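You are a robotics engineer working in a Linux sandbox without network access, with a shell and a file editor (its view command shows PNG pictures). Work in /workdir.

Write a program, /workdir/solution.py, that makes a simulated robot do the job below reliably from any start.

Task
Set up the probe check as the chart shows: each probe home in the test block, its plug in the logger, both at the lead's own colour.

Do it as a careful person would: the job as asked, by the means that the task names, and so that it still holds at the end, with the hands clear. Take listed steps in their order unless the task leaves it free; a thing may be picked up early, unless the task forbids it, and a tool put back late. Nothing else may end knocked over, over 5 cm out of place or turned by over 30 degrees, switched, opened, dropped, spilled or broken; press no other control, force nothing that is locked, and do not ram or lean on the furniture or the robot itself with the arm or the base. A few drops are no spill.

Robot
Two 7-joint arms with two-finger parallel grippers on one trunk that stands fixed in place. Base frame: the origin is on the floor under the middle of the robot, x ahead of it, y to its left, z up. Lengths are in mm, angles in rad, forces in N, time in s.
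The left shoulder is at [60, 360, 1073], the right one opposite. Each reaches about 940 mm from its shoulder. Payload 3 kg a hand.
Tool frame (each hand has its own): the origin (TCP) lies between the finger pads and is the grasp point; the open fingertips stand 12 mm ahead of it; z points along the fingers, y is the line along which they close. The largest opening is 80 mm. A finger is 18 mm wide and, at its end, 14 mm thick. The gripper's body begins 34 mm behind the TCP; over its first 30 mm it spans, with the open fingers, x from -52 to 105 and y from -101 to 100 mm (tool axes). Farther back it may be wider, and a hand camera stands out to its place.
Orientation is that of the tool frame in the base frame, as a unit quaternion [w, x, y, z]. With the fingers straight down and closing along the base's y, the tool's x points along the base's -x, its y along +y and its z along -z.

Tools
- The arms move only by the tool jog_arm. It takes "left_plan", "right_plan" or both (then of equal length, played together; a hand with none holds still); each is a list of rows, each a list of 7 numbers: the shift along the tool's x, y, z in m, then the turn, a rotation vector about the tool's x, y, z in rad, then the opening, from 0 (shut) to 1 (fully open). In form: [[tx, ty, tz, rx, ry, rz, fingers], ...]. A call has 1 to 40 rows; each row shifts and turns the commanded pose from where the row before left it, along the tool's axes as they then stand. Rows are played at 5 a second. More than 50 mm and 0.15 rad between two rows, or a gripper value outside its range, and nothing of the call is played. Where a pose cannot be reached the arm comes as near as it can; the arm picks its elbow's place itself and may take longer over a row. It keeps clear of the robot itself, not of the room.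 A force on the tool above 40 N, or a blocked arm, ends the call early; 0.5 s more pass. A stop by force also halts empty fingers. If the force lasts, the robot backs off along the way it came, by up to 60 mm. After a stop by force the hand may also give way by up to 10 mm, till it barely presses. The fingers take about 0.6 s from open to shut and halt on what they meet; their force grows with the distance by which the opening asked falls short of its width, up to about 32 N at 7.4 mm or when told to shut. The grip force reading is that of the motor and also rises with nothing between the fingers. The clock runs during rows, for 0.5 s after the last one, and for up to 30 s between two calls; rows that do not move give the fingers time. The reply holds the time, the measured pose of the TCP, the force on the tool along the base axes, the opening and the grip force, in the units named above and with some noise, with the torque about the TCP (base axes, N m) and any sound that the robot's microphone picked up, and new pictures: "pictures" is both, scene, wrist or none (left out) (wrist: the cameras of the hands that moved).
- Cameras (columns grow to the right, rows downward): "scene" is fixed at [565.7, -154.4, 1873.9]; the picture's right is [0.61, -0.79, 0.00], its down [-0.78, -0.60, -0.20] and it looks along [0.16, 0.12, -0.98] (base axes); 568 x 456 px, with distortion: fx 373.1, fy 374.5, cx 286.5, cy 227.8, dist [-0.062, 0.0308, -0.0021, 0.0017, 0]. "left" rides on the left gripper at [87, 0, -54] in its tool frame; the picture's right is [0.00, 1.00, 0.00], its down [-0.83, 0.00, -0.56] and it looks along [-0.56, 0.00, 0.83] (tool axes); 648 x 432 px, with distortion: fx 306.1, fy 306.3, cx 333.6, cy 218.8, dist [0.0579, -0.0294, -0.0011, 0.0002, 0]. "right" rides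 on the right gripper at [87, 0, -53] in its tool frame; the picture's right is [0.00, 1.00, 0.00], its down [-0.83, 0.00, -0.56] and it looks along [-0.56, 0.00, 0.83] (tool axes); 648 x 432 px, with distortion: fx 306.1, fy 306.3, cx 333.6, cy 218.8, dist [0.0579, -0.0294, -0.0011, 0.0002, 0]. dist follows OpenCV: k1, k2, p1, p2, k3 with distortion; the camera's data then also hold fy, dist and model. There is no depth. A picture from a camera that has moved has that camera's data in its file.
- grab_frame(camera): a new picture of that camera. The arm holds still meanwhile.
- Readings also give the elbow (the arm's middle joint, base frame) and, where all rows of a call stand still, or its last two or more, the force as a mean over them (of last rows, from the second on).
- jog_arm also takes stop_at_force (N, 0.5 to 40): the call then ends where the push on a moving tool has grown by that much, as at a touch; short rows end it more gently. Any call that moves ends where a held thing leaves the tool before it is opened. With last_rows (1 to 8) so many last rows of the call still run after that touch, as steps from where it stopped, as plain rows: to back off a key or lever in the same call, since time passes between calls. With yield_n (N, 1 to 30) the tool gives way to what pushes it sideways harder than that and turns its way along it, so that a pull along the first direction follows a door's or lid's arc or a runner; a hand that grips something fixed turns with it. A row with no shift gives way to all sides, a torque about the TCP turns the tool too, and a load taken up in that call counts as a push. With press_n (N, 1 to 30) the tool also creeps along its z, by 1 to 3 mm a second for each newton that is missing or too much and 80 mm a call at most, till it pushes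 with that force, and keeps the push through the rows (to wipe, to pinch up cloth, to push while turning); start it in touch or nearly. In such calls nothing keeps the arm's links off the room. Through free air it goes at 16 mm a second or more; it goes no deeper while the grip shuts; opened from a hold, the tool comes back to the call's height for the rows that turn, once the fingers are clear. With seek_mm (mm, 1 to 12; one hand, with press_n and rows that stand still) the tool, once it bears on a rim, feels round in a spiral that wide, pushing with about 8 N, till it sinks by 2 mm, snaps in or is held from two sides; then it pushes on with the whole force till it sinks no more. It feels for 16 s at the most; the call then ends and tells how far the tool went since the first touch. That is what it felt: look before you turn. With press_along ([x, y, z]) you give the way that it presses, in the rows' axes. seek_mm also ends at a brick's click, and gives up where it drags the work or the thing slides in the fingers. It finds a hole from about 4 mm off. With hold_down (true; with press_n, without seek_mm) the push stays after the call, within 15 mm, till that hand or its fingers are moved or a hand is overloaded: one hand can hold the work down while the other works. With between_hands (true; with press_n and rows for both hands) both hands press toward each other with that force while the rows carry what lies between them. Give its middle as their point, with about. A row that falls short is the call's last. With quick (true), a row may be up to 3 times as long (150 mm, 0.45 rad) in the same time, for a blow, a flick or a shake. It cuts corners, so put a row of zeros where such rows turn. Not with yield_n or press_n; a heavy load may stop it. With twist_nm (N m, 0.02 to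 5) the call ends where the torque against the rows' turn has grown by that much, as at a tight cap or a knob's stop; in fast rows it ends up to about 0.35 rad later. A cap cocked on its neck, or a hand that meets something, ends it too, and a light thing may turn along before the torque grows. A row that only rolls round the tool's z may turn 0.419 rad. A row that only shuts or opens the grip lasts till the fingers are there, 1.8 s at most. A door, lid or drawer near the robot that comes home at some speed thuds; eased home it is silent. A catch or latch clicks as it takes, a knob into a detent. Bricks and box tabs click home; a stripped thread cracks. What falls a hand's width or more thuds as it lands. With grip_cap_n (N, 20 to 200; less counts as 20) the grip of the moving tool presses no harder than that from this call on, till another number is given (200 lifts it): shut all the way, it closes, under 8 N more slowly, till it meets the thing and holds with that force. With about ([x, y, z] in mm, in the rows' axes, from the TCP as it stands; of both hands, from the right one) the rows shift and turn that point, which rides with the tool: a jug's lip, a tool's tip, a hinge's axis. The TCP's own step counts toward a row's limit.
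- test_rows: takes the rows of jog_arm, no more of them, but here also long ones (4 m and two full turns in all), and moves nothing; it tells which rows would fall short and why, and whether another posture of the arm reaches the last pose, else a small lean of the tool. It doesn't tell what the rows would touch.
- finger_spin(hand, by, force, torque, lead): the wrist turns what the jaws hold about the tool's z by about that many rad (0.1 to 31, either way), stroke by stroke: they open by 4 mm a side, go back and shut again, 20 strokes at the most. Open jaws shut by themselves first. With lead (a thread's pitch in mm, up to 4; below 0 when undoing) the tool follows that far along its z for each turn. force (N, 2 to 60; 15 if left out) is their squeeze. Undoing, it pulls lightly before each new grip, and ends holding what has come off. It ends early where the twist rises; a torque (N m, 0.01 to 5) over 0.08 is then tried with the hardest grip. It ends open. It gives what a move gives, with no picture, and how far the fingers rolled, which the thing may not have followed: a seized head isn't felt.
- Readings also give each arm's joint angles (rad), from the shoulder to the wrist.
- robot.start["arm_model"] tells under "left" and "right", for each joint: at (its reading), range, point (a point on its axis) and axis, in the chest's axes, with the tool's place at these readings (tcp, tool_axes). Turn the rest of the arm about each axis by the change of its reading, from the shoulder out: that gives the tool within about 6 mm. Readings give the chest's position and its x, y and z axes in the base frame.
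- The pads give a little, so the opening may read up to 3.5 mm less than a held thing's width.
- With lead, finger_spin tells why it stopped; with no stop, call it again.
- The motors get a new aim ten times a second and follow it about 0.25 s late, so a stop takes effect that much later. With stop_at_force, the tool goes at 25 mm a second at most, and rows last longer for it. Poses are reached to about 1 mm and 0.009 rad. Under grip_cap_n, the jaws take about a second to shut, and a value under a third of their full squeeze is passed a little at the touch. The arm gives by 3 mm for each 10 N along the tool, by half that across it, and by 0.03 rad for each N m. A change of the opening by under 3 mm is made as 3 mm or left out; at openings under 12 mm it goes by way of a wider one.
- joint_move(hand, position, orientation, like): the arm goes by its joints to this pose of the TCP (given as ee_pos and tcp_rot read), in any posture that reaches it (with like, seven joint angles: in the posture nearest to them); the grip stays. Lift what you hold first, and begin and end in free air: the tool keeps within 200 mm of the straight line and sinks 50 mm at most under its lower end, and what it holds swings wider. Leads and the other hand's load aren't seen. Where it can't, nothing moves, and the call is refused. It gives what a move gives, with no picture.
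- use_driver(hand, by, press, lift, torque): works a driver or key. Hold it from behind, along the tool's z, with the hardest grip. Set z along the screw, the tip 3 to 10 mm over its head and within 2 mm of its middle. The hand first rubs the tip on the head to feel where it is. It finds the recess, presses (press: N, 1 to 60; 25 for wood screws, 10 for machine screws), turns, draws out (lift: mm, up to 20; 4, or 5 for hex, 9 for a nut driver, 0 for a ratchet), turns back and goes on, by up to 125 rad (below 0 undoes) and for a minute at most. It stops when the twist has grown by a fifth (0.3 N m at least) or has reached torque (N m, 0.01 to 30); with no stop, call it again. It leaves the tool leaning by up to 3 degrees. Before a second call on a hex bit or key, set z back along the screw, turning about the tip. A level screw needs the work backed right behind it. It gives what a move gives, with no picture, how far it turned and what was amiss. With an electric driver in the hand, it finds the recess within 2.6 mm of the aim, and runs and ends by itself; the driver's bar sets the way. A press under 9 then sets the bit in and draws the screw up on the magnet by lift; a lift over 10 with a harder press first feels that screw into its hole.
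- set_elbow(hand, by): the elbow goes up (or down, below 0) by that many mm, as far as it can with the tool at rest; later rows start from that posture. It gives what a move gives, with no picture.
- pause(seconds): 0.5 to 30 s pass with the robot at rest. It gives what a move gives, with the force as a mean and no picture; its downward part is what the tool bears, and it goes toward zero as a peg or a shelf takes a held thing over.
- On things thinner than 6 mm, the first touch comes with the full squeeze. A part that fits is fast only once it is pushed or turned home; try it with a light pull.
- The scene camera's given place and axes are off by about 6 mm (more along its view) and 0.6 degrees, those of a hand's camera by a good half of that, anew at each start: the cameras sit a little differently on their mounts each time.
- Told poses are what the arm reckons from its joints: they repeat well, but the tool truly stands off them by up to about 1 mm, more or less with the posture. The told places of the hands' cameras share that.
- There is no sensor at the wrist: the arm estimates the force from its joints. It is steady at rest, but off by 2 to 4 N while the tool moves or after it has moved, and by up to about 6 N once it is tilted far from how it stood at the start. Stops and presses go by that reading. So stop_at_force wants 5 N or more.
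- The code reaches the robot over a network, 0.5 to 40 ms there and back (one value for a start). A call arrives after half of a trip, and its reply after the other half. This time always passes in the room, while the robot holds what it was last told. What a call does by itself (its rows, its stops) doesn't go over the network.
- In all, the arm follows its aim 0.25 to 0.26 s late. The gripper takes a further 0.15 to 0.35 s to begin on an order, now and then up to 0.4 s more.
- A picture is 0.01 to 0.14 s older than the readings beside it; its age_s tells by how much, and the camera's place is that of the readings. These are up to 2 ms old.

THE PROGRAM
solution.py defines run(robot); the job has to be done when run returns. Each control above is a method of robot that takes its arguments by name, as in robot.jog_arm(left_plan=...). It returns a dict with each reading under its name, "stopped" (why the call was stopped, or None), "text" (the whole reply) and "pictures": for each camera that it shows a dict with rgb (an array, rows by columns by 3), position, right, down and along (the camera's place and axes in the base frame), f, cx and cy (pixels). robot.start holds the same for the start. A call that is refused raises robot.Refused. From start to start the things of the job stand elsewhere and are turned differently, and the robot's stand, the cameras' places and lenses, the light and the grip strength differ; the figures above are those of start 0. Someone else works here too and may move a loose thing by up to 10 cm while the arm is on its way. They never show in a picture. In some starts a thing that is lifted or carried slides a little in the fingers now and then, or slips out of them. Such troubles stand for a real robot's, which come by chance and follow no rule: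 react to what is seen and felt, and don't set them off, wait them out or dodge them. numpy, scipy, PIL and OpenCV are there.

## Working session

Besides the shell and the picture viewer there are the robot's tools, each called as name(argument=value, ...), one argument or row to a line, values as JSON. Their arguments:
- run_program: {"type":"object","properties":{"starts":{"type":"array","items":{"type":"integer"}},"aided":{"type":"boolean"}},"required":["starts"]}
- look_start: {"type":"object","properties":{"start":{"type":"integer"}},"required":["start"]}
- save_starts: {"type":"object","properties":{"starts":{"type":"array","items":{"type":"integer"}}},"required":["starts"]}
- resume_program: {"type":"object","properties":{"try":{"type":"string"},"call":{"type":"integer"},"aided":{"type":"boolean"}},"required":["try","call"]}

Start 0 reads:
t: 0.0
left_ee_pos: [604.4, 174.9, 1103.7]
left_tcp_rot: [0.0, 0.0, 1.0, 0.0]
left_wrist_force: [0.0, 0.0, 0.0]
left_ft_torque: [0.0, 0.0, 0.0]
left_opening: 80.1
left_grip_force: 0.1
left_joint angles: [0.223, 0.059, 0.106, 1.909, -0.007, 1.173, 0.332]
left_elbow: [155.9, 329.0, 1384.2]
right_ee_pos: [473.3, -220.7, 1103.3]
right_tcp_rot: [-0.001, 0.0, 1.0, 0.0]
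right_wrist_force: [0.0, 0.0, 0.0]
right_ft_torque: [0.0, 0.0, 0.0]
right_opening: 80.1
right_grip_force: 0.1
right_joint angles: [0.178, -0.365, 0.134, 2.368, 0.052, 1.136, 0.283]
right_elbow: [22.1, -356.1, 1397.1]
chest position: [-0.0, -0.2, 1073.1]
chest axes: [[1.0, 0.0, 0.0], [0.0, 1.0, 0.0], [0.0, 0.0, 1.0]]
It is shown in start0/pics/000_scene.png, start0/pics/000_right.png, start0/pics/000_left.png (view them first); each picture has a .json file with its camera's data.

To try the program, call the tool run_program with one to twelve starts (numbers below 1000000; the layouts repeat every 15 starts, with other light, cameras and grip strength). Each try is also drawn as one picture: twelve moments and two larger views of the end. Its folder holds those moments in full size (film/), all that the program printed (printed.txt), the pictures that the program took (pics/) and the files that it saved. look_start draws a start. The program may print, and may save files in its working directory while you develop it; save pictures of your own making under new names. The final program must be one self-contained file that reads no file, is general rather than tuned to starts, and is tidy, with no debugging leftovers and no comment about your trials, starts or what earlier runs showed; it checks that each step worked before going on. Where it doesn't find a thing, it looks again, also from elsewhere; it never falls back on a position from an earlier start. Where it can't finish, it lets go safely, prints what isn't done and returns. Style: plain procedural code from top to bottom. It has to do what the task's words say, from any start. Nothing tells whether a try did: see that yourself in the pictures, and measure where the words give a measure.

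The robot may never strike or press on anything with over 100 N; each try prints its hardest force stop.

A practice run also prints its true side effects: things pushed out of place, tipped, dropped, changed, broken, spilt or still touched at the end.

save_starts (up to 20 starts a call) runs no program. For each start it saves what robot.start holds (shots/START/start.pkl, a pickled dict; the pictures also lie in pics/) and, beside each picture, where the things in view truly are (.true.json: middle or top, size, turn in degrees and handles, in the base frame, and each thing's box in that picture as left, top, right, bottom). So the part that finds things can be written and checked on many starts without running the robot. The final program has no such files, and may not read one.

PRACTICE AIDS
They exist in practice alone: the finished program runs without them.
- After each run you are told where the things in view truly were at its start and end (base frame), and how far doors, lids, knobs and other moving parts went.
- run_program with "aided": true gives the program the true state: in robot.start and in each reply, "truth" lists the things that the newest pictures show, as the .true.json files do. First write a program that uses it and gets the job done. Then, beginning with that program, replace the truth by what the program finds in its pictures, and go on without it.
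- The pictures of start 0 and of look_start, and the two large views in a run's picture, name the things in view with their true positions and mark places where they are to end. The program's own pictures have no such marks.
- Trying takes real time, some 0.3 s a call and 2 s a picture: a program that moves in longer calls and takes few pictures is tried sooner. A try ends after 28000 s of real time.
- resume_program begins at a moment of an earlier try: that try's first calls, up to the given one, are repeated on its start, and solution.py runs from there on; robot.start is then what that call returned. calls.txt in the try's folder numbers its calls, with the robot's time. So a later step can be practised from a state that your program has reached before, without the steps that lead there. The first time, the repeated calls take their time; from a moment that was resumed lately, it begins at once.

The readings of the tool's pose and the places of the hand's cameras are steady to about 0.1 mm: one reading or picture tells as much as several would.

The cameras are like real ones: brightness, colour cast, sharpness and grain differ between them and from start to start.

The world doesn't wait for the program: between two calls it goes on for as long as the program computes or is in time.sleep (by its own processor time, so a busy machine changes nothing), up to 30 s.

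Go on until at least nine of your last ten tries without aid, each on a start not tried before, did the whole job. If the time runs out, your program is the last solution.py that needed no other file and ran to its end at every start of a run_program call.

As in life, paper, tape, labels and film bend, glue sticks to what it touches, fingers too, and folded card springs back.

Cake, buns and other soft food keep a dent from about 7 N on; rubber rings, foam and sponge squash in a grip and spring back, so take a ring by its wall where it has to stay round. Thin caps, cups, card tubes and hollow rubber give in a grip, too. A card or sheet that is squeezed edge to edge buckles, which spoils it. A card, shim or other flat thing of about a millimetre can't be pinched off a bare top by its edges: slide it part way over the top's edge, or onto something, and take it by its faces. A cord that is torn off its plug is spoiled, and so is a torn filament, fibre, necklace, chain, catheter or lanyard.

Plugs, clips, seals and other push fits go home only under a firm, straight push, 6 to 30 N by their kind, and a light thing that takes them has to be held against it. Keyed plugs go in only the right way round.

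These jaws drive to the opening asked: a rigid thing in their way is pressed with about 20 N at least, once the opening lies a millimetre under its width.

```bash
cd /workdir; ls -laR . | head -50; cat start0/pics/*.json; nproc; free -g; python3 -V
```

```text
.:
total 16
drwxr-xr-x  4 agent agent 4096 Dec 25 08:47 .
drwxr-xr-x 22 root  root  4096 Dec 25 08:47 ..
drwxr-xr-x  2 agent agent 4096 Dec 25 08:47 pics
drwxr-xr-x  3 agent agent 4096 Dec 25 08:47 start0

./pics:
total 8
drwxr-xr-x 2 agent agent 4096 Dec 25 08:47 .
drwxr-xr-x 4 agent agent 4096 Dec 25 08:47 ..

./start0:
total 12
drwxr-xr-x 3 agent agent 4096 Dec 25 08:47 .
drwxr-xr-x 4 agent agent 4096 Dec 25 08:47 ..
drwxr-xr-x 2 agent agent 4096 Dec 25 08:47 pics

./start0/pics:
total 1068
drwxr-xr-x 2 agent agent   4096 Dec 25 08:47 .
drwxr-xr-x 3 agent agent   4096 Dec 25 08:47 ..
-rw-r--r-- 1 agent agent    270 Jan  1  1970 000_left.json
-rw-r--r-- 1 agent agent 332064 Jan  1  1970 000_left.png
-rw-r--r-- 1 agent agent    274 Jan  1  1970 000_right.json
-rw-r--r-- 1 agent agent 337858 Jan  1  1970 000_right.png
-rw-r--r-- 1 agent agent    273 Jan  1  1970 000_scene.json
-rw-r--r-- 1 agent agent 393997 Jan  1  1970 000_scene.png
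{"position": [518.3, 175.1, 1157.6], "right": [0.0002, 1.0, 0.0007], "down": [0.8265, -0.0006, 0.563], "along": [0.563, 0.0004, -0.8265], "f": 306.1, "cx": 333.6, "cy": 218.8, "fy": 306.3, "dist": [0.0579, -0.0294, -0.0011, 0.0002, 0], "model": "radial", "age_s": 0.095}{"position": [386.8, -220.2, 1156.6], "right": [0.0012, 1.0, 0.0006], "down": [0.8271, -0.0014, 0.5621], "along": [0.5621, -0.0001, -0.8271], "f": 306.1, "cx": 333.6, "cy": 218.8, "fy": 306.3, "dist": [0.0579, -0.0294, -0.0011, 0.0002, 0], "model": "radial", "age_s": 0.073}{"position": [565.7, -154.4, 1873.9], "right": [0.6089, -0.7932, 0.0], "down": [-0.7771, -0.5966, -0.2004], "along": [0.159, 0.122, -0.9797], "f": 373.1, "cx": 286.5, "cy": 227.8, "fy": 374.5, "dist": [-0.062, 0.0308, -0.0021, 0.0017, 0], "model": "radial", "age_s": 0.074}2
               total        used        free      shared  buff/cache   available
Mem:               3           0           3           0           0           3
Swap:              0           0           0
Python 3.13.15
```

View /workdir/start0/pics/000_scene.png

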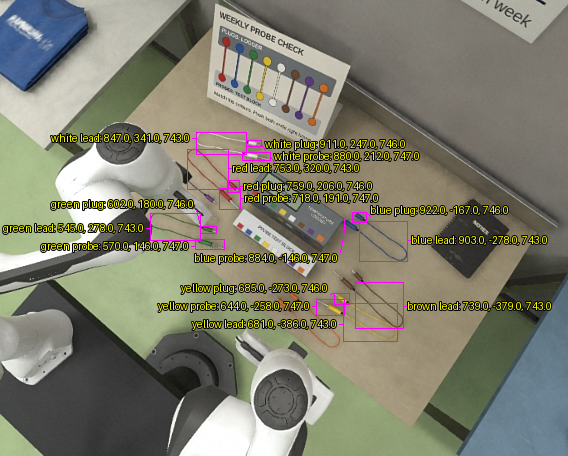

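View /workdir/start0/pics/000_right.png

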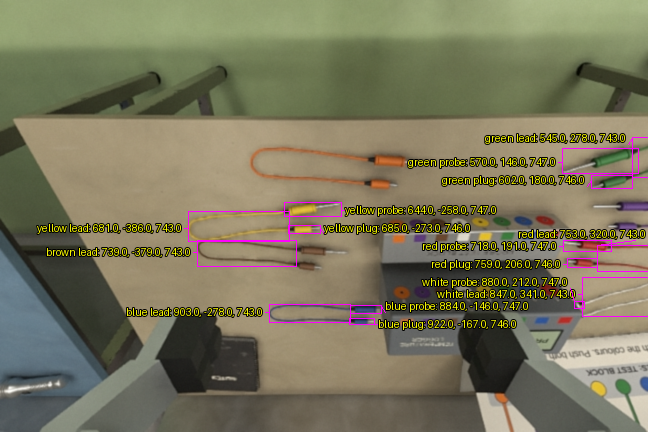

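View /workdir/start0/pics/000_left.png

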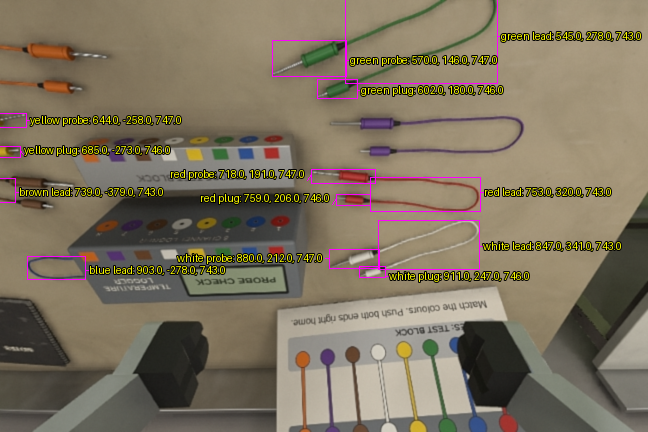

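save_starts(
  starts=[0,1,2,3,4,5,6,7,8,9,10,11,12,13,14],
)

```text
shots/0: start.pkl, pics/000_scene.true.json, pics/000_right.true.json, pics/000_left.true.json
shots/1: start.pkl, pics/000_scene.true.json, pics/000_right.true.json, pics/000_left.true.json
shots/2: start.pkl, pics/000_scene.true.json, pics/000_right.true.json, pics/000_left.true.json
shots/3: start.pkl, pics/000_scene.true.json, pics/000_right.true.json, pics/000_left.true.json
shots/4: start.pkl, pics/000_scene.true.json, pics/000_right.true.json, pics/000_left.true.json
shots/5: start.pkl, pics/000_scene.true.json, pics/000_right.true.json, pics/000_left.true.json
shots/6: start.pkl, pics/000_scene.true.json, pics/000_right.true.json, pics/000_left.true.json
shots/7: start.pkl, pics/000_scene.true.json, pics/000_right.true.json, pics/000_left.true.json
shots/8: start.pkl, pics/000_scene.true.json, pics/000_right.true.json, pics/000_left.true.json
shots/9: start.pkl, pics/000_scene.true.json, pics/000_right.true.json, pics/000_left.true.json
shots/10: start.pkl, pics/000_scene.true.json, pics/000_right.true.json, pics/000_left.true.json
shots/11: start.pkl, pics/000_scene.true.json, pics/000_right.true.json, pics/000_left.true.json
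shots/12: start.pkl, pics/000_scene.true.json, pics/000_right.true.json, pics/000_left.true.json
shots/13: start.pkl, pics/000_scene.true.json, pics/000_right.true.json, pics/000_left.true.json
shots/14: start.pkl, pics/000_scene.true.json, pics/000_right.true.json, pics/000_left.true.json
```

```bash
cd /workdir; ls shots/0 shots/0/pics; cat shots/0/pics/000_scene.true.json; echo; cat shots/0/pics/000_left.true.json; echo; python3 -c "
import pickle
d=pickle.load(open('shots/0/start.pkl','rb'))
for k,v in d.items():
    if k=='pictures':
        for c,p in v.items(): print(c,{a:(b if a!='rgb' else b.shape) for a,b in p.items()})
    else: print(k,':',v)
"; pip list 2>/dev/null
```

```text
shots/0:
pics
start.pkl

shots/0/pics:
000_left.json
000_left.png
000_left.true.json
000_right.json
000_right.png
000_right.true.json
000_scene.json
000_scene.png
000_scene.true.json
{"time_s": 0.0, "things": [{"name": "red lead", "centre": [753.0, 320.0, 743.0], "corners": [[762.0, 230.0, 746.0], [777.0, 393.0, 742.0], [748.0, 394.0, 742.0], [723.0, 235.0, 747.0]], "top_z": 747.0, "box": [187, 149, 228, 189]}, {"name": "red probe", "centre": [718.0, 191.0, 747.0], "size": [15.0, 15.0, 92.0], "yaw": -7.0, "tilt": 90, "foot_top_z": [739.0, 756.0], "box": [219, 188, 240, 209]}, {"name": "red plug", "centre": [759.0, 206.0, 746.0], "size": [13.0, 13.0, 51.0], "yaw": -7.0, "tilt": 90, "foot_top_z": [740.0, 753.0], "box": [227, 180, 239, 192]}, {"name": "blue lead", "centre": [903.0, -278.0, 743.0], "corners": [[891.0, -351.0, 742.0], [918.0, -352.0, 742.0], [922.0, -190.0, 746.0], [884.0, -190.0, 747.0]], "top_z": 748.0, "box": [359, 221, 407, 261]}, {"name": "blue probe", "centre": [884.0, -146.0, 747.0], "size": [15.0, 15.0, 92.0], "yaw": -179.0, "tilt": 90, "foot_top_z": [739.0, 756.0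], "box": [344, 219, 359, 231]}, {"name": "blue plug", "centre": [922.0, -167.0, 746.0], "size": [13.0, 13.0, 51.0], "yaw": 0.0, "tilt": 90, "foot_top_z": [740.0, 753.0], "box": [352, 212, 366, 222]}, {"name": "green lead", "centre": [545.0, 278.0, 743.0], "corners": [[555.0, 188.0, 747.0], [594.0, 202.0, 746.0], [536.0, 350.0, 742.0], [504.0, 336.0, 741.0]], "top_z": 748.0, "box": [150, 213, 200, 240]}, {"name": "green probe", "centre": [570.0, 146.0, 747.0], "size": [15.0, 15.0, 92.0], "yaw": -160.0, "tilt": 90, "foot_top_z": [739.0, 756.0], "box": [195, 239, 224, 249]}, {"name": "green plug", "centre": [602.0, 180.0, 746.0], "size": [13.0, 13.0, 51.0], "yaw": 20.0, "tilt": 90, "foot_top_z": [740.0, 753.0], "box": [200, 226, 216, 233]}, {"name": "yellow lead", "centre": [681.0, -386.0, 743.0], "corners": [[679.0, -460.0, 742.0], [708.0, -459.0, 742.0], [687.0, -296.0, 746.0], [652.0, -302.0, 747.0]], "top_z": 748.0, "box": [343, 303, 397, 341]}, {"name": "yellow probe", "centre": [644.0, -258.0, 747.0], "size": [15.0, 15.0, 92.0], "yaw": -170.0, "tilt": 90, "foot_top_z": [739.0, 756.0], "box": [316, 299, 344, 315]}, {"name": "yellow plug", "centre": [685.0, -273.0, 746.0], "size": [13.0, 13.0, 51.0], "yaw": -176.0, "tilt": 90, "foot_top_z": [739.0, 754.0], "box": [334, 293, 349, 304]}, {"name": "white lead", "centre": [847.0, 341.0, 743.0], "corners": [[863.0, 252.0, 747.0], [901.0, 269.0, 746.0], [834.0, 412.0, 742.0], [803.0, 396.0, 742.0]], "top_z": 748.0, "box": [196, 132, 246, 154]}, {"name": "white probe", "centre": [880.0, 212.0, 747.0], "size": [15.0, 15.0, 92.0], "yaw": -157.0, "tilt": 90, "foot_top_z": [739.0, 756.0], "box": [242, 152, 270, 160]}, {"name": "white plug", "centre": [911.0, 247.0, 746.0], "size": [13.0, 13.0, 51.0], "yaw": 23.0, "tilt": 90, "foot_top_z":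 [740.0, 753.0], "box": [246, 140, 261, 146]}, {"name": "brown lead", "centre": [739.0, -379.0, 743.0], "corners": [[746.0, -456.0, 742.0], [765.0, -294.0, 746.0], [729.0, -288.0, 747.0], [719.0, -454.0, 742.0]], "top_z": 748.0, "box": [355, 282, 403, 328]}]}
{"time_s": 0.0, "things": [{"name": "red lead", "centre": [753.0, 320.0, 743.0], "corners": [[762.0, 230.0, 746.0], [777.0, 393.0, 742.0], [748.0, 394.0, 742.0], [723.0, 235.0, 747.0]], "top_z": 747.0, "box": [370, 177, 480, 211]}, {"name": "red probe", "centre": [718.0, 191.0, 747.0], "size": [15.0, 15.0, 92.0], "yaw": -7.0, "tilt": 90, "foot_top_z": [739.0, 756.0], "box": [311, 169, 375, 183]}, {"name": "red plug", "centre": [759.0, 206.0, 746.0], "size": [13.0, 13.0, 51.0], "yaw": -7.0, "tilt": 90, "foot_top_z": [740.0, 753.0], "box": [336, 194, 370, 205]}, {"name": "blue lead", "centre": [903.0, -278.0, 743.0], "corners": [[891.0, -351.0, 742.0], [918.0, -352.0, 742.0], [922.0, -190.0, 746.0], [884.0, -190.0, 747.0]], "top_z": 748.0, "box": [27, 256, 85, 279]}, {"name": "blue probe", "centre": [884.0, -146.0, 747.0], "size": [15.0, 15.0, 92.0], "yaw": -179.0, "tilt": 90, "foot_top_z": [739.0, 756.0]}, {"name": "blue plug", "centre": [922.0, -167.0, 746.0], "size": [13.0, 13.0, 51.0], "yaw": 0.0, "tilt": 90, "foot_top_z": [740.0, 753.0]}, {"name": "green lead", "centre": [545.0, 278.0, 743.0], "corners": [[555.0, 188.0, 747.0], [594.0, 202.0, 746.0], [536.0, 350.0, 742.0], [504.0, 336.0, 741.0]], "top_z": 748.0, "box": [345, -11, 497, 83]}, {"name": "green probe", "centre": [570.0, 146.0, 747.0], "size": [15.0, 15.0, 92.0], "yaw": -160.0, "tilt": 90, "foot_top_z": [739.0, 756.0], "box": [272, 40, 346, 76]}, {"name": "green plug", "centre": [602.0, 180.0, 746.0], "size": [13.0, 13.0, 51.0], "yaw": 20.0, "tilt": 90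, "foot_top_z": [740.0, 753.0], "box": [317, 79, 357, 98]}, {"name": "yellow lead", "centre": [681.0, -386.0, 743.0], "corners": [[679.0, -460.0, 742.0], [708.0, -459.0, 742.0], [687.0, -296.0, 746.0], [652.0, -302.0, 747.0]], "top_z": 748.0}, {"name": "yellow probe", "centre": [644.0, -258.0, 747.0], "size": [15.0, 15.0, 92.0], "yaw": -170.0, "tilt": 90, "foot_top_z": [739.0, 756.0], "box": [-6, 113, 26, 127]}, {"name": "yellow plug", "centre": [685.0, -273.0, 746.0], "size": [13.0, 13.0, 51.0], "yaw": -176.0, "tilt": 90, "foot_top_z": [739.0, 754.0], "box": [-6, 146, 20, 157]}, {"name": "white lead", "centre": [847.0, 341.0, 743.0], "corners": [[863.0, 252.0, 747.0], [901.0, 269.0, 746.0], [834.0, 412.0, 742.0], [803.0, 396.0, 742.0]], "top_z": 748.0, "box": [378, 220, 479, 269]}, {"name": "white probe", "centre": [880.0, 212.0, 747.0], "size": [15.0, 15.0, 92.0], "yaw": -157.0, "tilt": 90, "foot_top_z": [739.0, 756.0], "box": [329, 249, 379, 268]}, {"name": "white plug", "centre": [911.0, 247.0, 746.0], "size": [13.0, 13.0, 51.0], "yaw": 23.0, "tilt": 90, "foot_top_z": [740.0, 753.0], "box": [359, 266, 385, 277]}, {"name": "brown lead", "centre": [739.0, -379.0, 743.0], "corners": [[746.0, -456.0, 742.0], [765.0, -294.0, 746.0], [729.0, -288.0, 747.0], [719.0, -454.0, 742.0]], "top_z": 748.0, "box": [-6, 178, 15, 202]}]}
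stopped : None
text : t: 0.0
left_ee_pos: [604.4, 174.9, 1103.7]
left_tcp_rot: [0.0, 0.0, 1.0, 0.0]
left_wrist_force: [0.0, 0.0, 0.0]
left_ft_torque: [0.0, 0.0, 0.0]
left_opening: 80.1
left_grip_force: 0.1
left_joint angles: [0.223, 0.059, 0.106, 1.909, -0.007, 1.173, 0.332]
left_elbow: [155.9, 329.0, 1384.2]
right_ee_pos: [473.3, -220.7, 1103.3]
right_tcp_rot: [-0.001, 0.0, 1.0, 0.0]
right_wrist_force: [0.0, 0.0, 0.0]
right_ft_torque: [0.0, 0.0, 0.0]
right_opening: 80.1
right_grip_force: 0.1
right_joint angles: [0.178, -0.365, 0.134, 2.368, 0.052, 1.136, 0.283]
right_elbow: [22.1, -356.1, 1397.1]
chest position: [-0.0, -0.2, 1073.1]
chest axes: [[1.0, 0.0, 0.0], [0.0, 1.0, 0.0], [0.0, 0.0, 1.0]]
t : 0.0
left_ee_pos : [604.4, 174.9, 1103.7]
left_tcp_rot : [0.0, 0.0, 1.0, 0.0]
left_wrist_force : [0.0, 0.0, 0.0]
left_ft_torque : [0.0, 0.0, 0.0]
left_opening : 80.1
left_grip_force : 0.1
left_joint angles : [0.223, 0.059, 0.106, 1.909, -0.007, 1.173, 0.332]
left_elbow : [155.9, 329.0, 1384.2]
right_ee_pos : [473.3, -220.7, 1103.3]
right_tcp_rot : [-0.001, 0.0, 1.0, 0.0]
right_wrist_force : [0.0, 0.0, 0.0]
right_ft_torque : [0.0, 0.0, 0.0]
right_opening : 80.1
right_grip_force : 0.1
right_joint angles : [0.178, -0.365, 0.134, 2.368, 0.052, 1.136, 0.283]
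right_elbow : [22.1, -356.1, 1397.1]
chest position : [-0.0, -0.2, 1073.1]
chest axes : [[1.0, 0.0, 0.0], [0.0, 1.0, 0.0], [0.0, 0.0, 1.0]]
scene {'position': array([ 565.7, -154.4, 1873.9]), 'right': array([ 0.6089, -0.7932,  0.    ]), 'down': array([-0.7771, -0.5966, -0.2004]), 'along': array([ 0.159 ,  0.122 , -0.9797]), 'f': 373.1, 'cx': 286.5, 'cy': 227.8, 'fy': 374.5, 'dist': array([-0.062 ,  0.0308, -0.0021,  0.0017,  0.    ]), 'model': 'radial', 'age_s': 0.074, 'rgb': (456, 568, 3)}
right {'position': array([ 386.8, -220.2, 1156.6]), 'right': array([1.2e-03, 1.0e+00, 6.0e-04]), 'down': array([ 0.8271, -0.0014,  0.5621]), 'along': array([ 5.621e-01, -1.000e-04, -8.271e-01]), 'f': 306.1, 'cx': 333.6, 'cy': 218.8, 'fy': 306.3, 'dist': array([ 0.0579, -0.0294, -0.0011,  0.0002,  0.    ]), 'model': 'radial', 'age_s': 0.073, 'rgb': (432, 648, 3)}
left {'position': array([ 518.3,  175.1, 1157.6]), 'right': array([2.e-04, 1.e+00, 7.e-04]), 'down': array([ 8.265e-01, -6.000e-04,  5.630e-01]), 'along': array([ 5.630e-01,  4.000e-04, -8.265e-01]), 'f': 306.1, 'cx': 333.6, 'cy': 218.8, 'fy': 306.3, 'dist': array([ 0.0579, -0.0294, -0.0011,  0.0002,  0.    ]), 'model': 'radial', 'age_s': 0.095, 'rgb': (432, 648, 3)}
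arm_model : {'left': {'at': [0.22305, 0.05969, 0.10699, 1.90956, -0.00663, 1.17286, 0.33249], 'range': [[-2.86234, 2.86234], [-1.72788, 1.72788], [-2.86234, 2.86234], [0.10472, 3.03687], [-2.86234, 2.86234], [-0.57596, 3.12414], [-3.64774, 2.07694]], 'point': [[60.0, 360.0, 0.0], [60.0, 360.0, 0.0], [78.4, 355.8, 315.4], [156.3, 329.1, 310.6], [521.3, 203.7, 237.7], [521.3, 203.7, 237.7], [604.4, 175.0, 130.7]], 'axis': [[0.0, 0.0, -1.0], [0.2212, 0.9752, 0.0], [-0.0581, 0.0132, -0.9982], [0.3239, 0.9461, -0.0064], [-0.8713, 0.3009, 0.3877], [0.3263, 0.9453, -0.0002], [0.0001, 0.0001, 1.0]], 'slides': [False, False, False, False, False, False, False], 'tcp': [604.4, 175.0, 30.7], 'tool_axes': [[-1.0, -0.0001, 0.0001], [-0.0001, 1.0, -0.0001], [-0.0001, -0.0001, -1.0]]}, 'right': {'at': [0.17872, -0.3653, 0.13369, 2.36876, 0.05236, 1.13673, 0.28222], 'range': [[-2.86234, 2.86234], [-1.72788, 1.72788], [-2.86234, 2.86234], [0.10472, 3.03687], [-2.86234, 2.86234], [-0.57596, 3.12414], [-3.64774, 2.07694]], 'point': [[60.0, -360.0, 0.0], [60.0, -360.0, 0.0], [-51.1, -380.1, 295.1], [22.1, -355.7, 324.4], [388.8, -245.1, 237.2], [388.8, -245.1, 237.2], [473.2, -220.7, 130.1]], 'axis': [[0.0, 0.0, 1.0], [-0.1778, 0.9841, 0.0], [-0.3516, -0.0635, 0.934], [-0.2987, 0.9532, -0.0476], [0.8711, 0.252, -0.4215], [-0.2779, 0.9606, -0.0001], [-0.001, -0.0004, -1.0]], 'slides': [False, False, False, False, False, False, False], 'tcp': [473.1, -220.7, 30.1], 'tool_axes': [[-1.0, 0.0006, 0.001], [0.0006, 1.0, -0.0004], [-0.001, -0.0004, -1.0]]}}
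```

```bash
cd /workdir; cat > mont.py <<'E'
import pickle,sys,numpy as np,cv2
def load(s): return pickle.load(open(f'shots/{s}/start.pkl','rb'))
if __name__=='__main__':
    for g in range(0,15,5):
        rows=[]
        for s in range(g,g+5):
            d=load(s)
            ims=[]
            for c in ['scene','left','right']:
                im=d['pictures'][c]['rgb']
                im=cv2.resize(im,(int(im.shape[1]*400/im.shape[0]),400),interpolation=cv2.INTER_AREA)
                ims.append(im)
            rows.append(np.hstack(ims))
        w=max(r.shape[1] for r in rows)
        rows=[np.pad(r,((0,0),(0,w-r.shape[1]),(0,0))) for r in rows]
        cv2.imwrite(f'pics/m{g}.png',np.vstack(rows)[:,:,::-1])
    for s in range(15):
        d=load(s)
        print(s,d['left_ee_pos'],d['right_ee_pos'],d['chest position'],[(c,p['rgb'].shape,p['f'],p['position']) for c,p in d['pictures'].items()])
E
python3 mont.py; python3 -c "
import cv2,scipy,numpy,PIL;print(cv2.__version__,scipy.__version__,numpy.__version__,PIL.__version__)
import matplotlib"
```

```text
0 [604.4, 174.9, 1103.7] [473.3, -220.7, 1103.3] [-0.0, -0.2, 1073.1] [('scene', (456, 568, 3), 373.1, array([ 565.7, -154.4, 1873.9])), ('right', (432, 648, 3), 306.1, array([ 386.8, -220.2, 1156.6])), ('left', (432, 648, 3), 306.1, array([ 518.3,  175.1, 1157.6]))]
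1 [561.0, 190.1, 1112.1] [469.0, -282.9, 1073.5] [-0.1, 0.0, 1072.8] [('scene', (456, 568, 3), 395.9, array([ 528.6, -167.2, 1854.5])), ('right', (432, 648, 3), 306.1, array([ 381.9, -282.5, 1126.9])), ('left', (432, 648, 3), 306.1, array([ 474.4,  190.3, 1166.2]))]
2 [502.4, 228.9, 1047.1] [595.5, -214.8, 1055.0] [-0.1, 0.2, 1073.2] [('scene', (456, 568, 3), 444.4, array([ 485.8,   78.2, 1913.8])), ('right', (432, 648, 3), 306.1, array([ 508.6, -213.9, 1108.5])), ('left', (432, 648, 3), 306.1, array([ 415.9,  229.5, 1101. ]))]
3 [470.8, 224.0, 1120.4] [586.4, -154.1, 1111.0] [0.1, -0.0, 1073.2] [('scene', (456, 568, 3), 433.8, array([ 504.6,  197.7, 1861.2])), ('right', (432, 648, 3), 306.1, array([ 500. , -153.5, 1164.4])), ('left', (432, 648, 3), 306.1, array([ 385.1,  224.1, 1174.5]))]
4 [547.9, 165.1, 1066.9] [566.1, -245.6, 1089.4] [-0.0, -0.0, 1072.9] [('scene', (456, 568, 3), 444.0, array([ 470. ,  194. , 1903.5])), ('right', (432, 648, 3), 306.1, array([ 479.3, -245.4, 1142.6])), ('left', (432, 648, 3), 306.1, array([ 461.5,  166.1, 1120.9]))]
5 [492.3, 216.8, 1049.4] [539.5, -242.0, 1049.3] [0.1, 0.1, 1073.0] [('scene', (456, 568, 3), 473.9, array([ 457.2,  109.5, 1867.4])), ('right', (432, 648, 3), 306.1, array([ 452.2, -241.6, 1102.7])), ('left', (432, 648, 3), 306.1, array([ 405.4,  217.7, 1103.6]))]
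6 [639.8, 217.0, 1122.4] [465.1, -307.4, 1092.2] [0.1, -0.1, 1072.9] [('scene', (456, 568, 3), 569.1, array([ 280.2, -170.8, 2209.7])), ('right', (432, 648, 3), 306.1, array([ 378.1, -307.2, 1145.5])), ('left', (432, 648, 3), 306.1, array([ 552.9,  217.3, 1176.5]))]
7 [504.4, 301.2, 1134.3] [510.8, -136.1, 1134.4] [0.0, 0.1, 1073.1] [('scene', (456, 568, 3), 407.9, array([ 457.8,  -61.2, 1879.1])), ('right', (432, 648, 3), 306.1, array([ 423.9, -135.4, 1187.7])), ('left', (432, 648, 3), 306.1, array([ 417.8,  302. , 1188. ]))]
8 [533.3, 236.1, 1084.6] [464.7, -258.0, 1133.2] [-0.1, 0.1, 1073.0] [('scene', (456, 568, 3), 456.9, array([ 555.6,  -39.4, 1906.6])), ('right', (432, 648, 3), 306.1, array([ 377.4, -258.2, 1186.3])), ('left', (432, 648, 3), 306.1, array([ 446.3,  236.8, 1138.7]))]
9 [558.5, 248.9, 1100.7] [494.0, -185.6, 1131.8] [-0.1, -0.2, 1073.0] [('scene', (456, 568, 3), 336.2, array([ 570.5, -281.5, 1856.2])), ('right', (432, 648, 3), 306.1, array([ 406.4, -186. , 1184.8])), ('left', (432, 648, 3), 306.1, array([ 471.5,  249.4, 1154.6]))]
10 [550.4, 137.9, 1055.0] [555.4, -344.4, 1107.5] [-0.0, 0.1, 1072.8] [('scene', (456, 568, 3), 541.9, array([ 297.3, -836.8, 1288.7])), ('right', (432, 648, 3), 306.1, array([ 469.4, -344.4, 1160.7])), ('left', (432, 648, 3), 306.1, array([ 464.4,  137.5, 1108.8]))]
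11 [667.7, 195.4, 1064.2] [603.5, -271.7, 1034.2] [0.1, 0.0, 1073.1] [('scene', (456, 568, 3), 525.0, array([ 224.5,  663.4, 1606.8])), ('right', (432, 648, 3), 306.1, array([ 516.4, -271.8, 1087.9])), ('left', (432, 648, 3), 306.1, array([ 580.9,  195.9, 1118.1]))]
12 [591.8, 108.6, 1088.2] [597.8, -302.1, 1078.7] [-0.1, 0.0, 1072.9] [('scene', (456, 568, 3), 569.1, array([ 164.4, -820.4, 1154.6])), ('right', (432, 648, 3), 306.1, array([ 510.9, -301.7, 1131.6])), ('left', (432, 648, 3), 306.1, array([ 505.9,  108.5, 1142. ]))]
13 [596.0, 160.6, 1053.6] [564.1, -405.6, 1051.4] [-0.0, 0.1, 1073.0] [('scene', (456, 568, 3), 336.7, array([ 625.8, -370.9, 1869.4])), ('right', (432, 648, 3), 306.1, array([ 478. , -405.3, 1104.6])), ('left', (432, 648, 3), 306.1, array([ 510.3,  160.7, 1107.6]))]
14 [570.8, 204.4, 1035.1] [461.8, -246.7, 1047.3] [0.0, -0.1, 1073.1] [('scene', (456, 568, 3), 482.1, array([ 456.2, -349.6, 2168.1])), ('right', (432, 648, 3), 306.1, array([ 375.2, -246. , 1100.6])), ('left', (432, 648, 3), 306.1, array([ 484.7,  204.5, 1088.8]))]
4.12.0 1.16.1 2.3.5 12.3.0Traceback (most recent call last):
  File "<string>", line 3, in <module>
    import matplotlib
ModuleNotFoundError: No module named 'matplotlib'
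```

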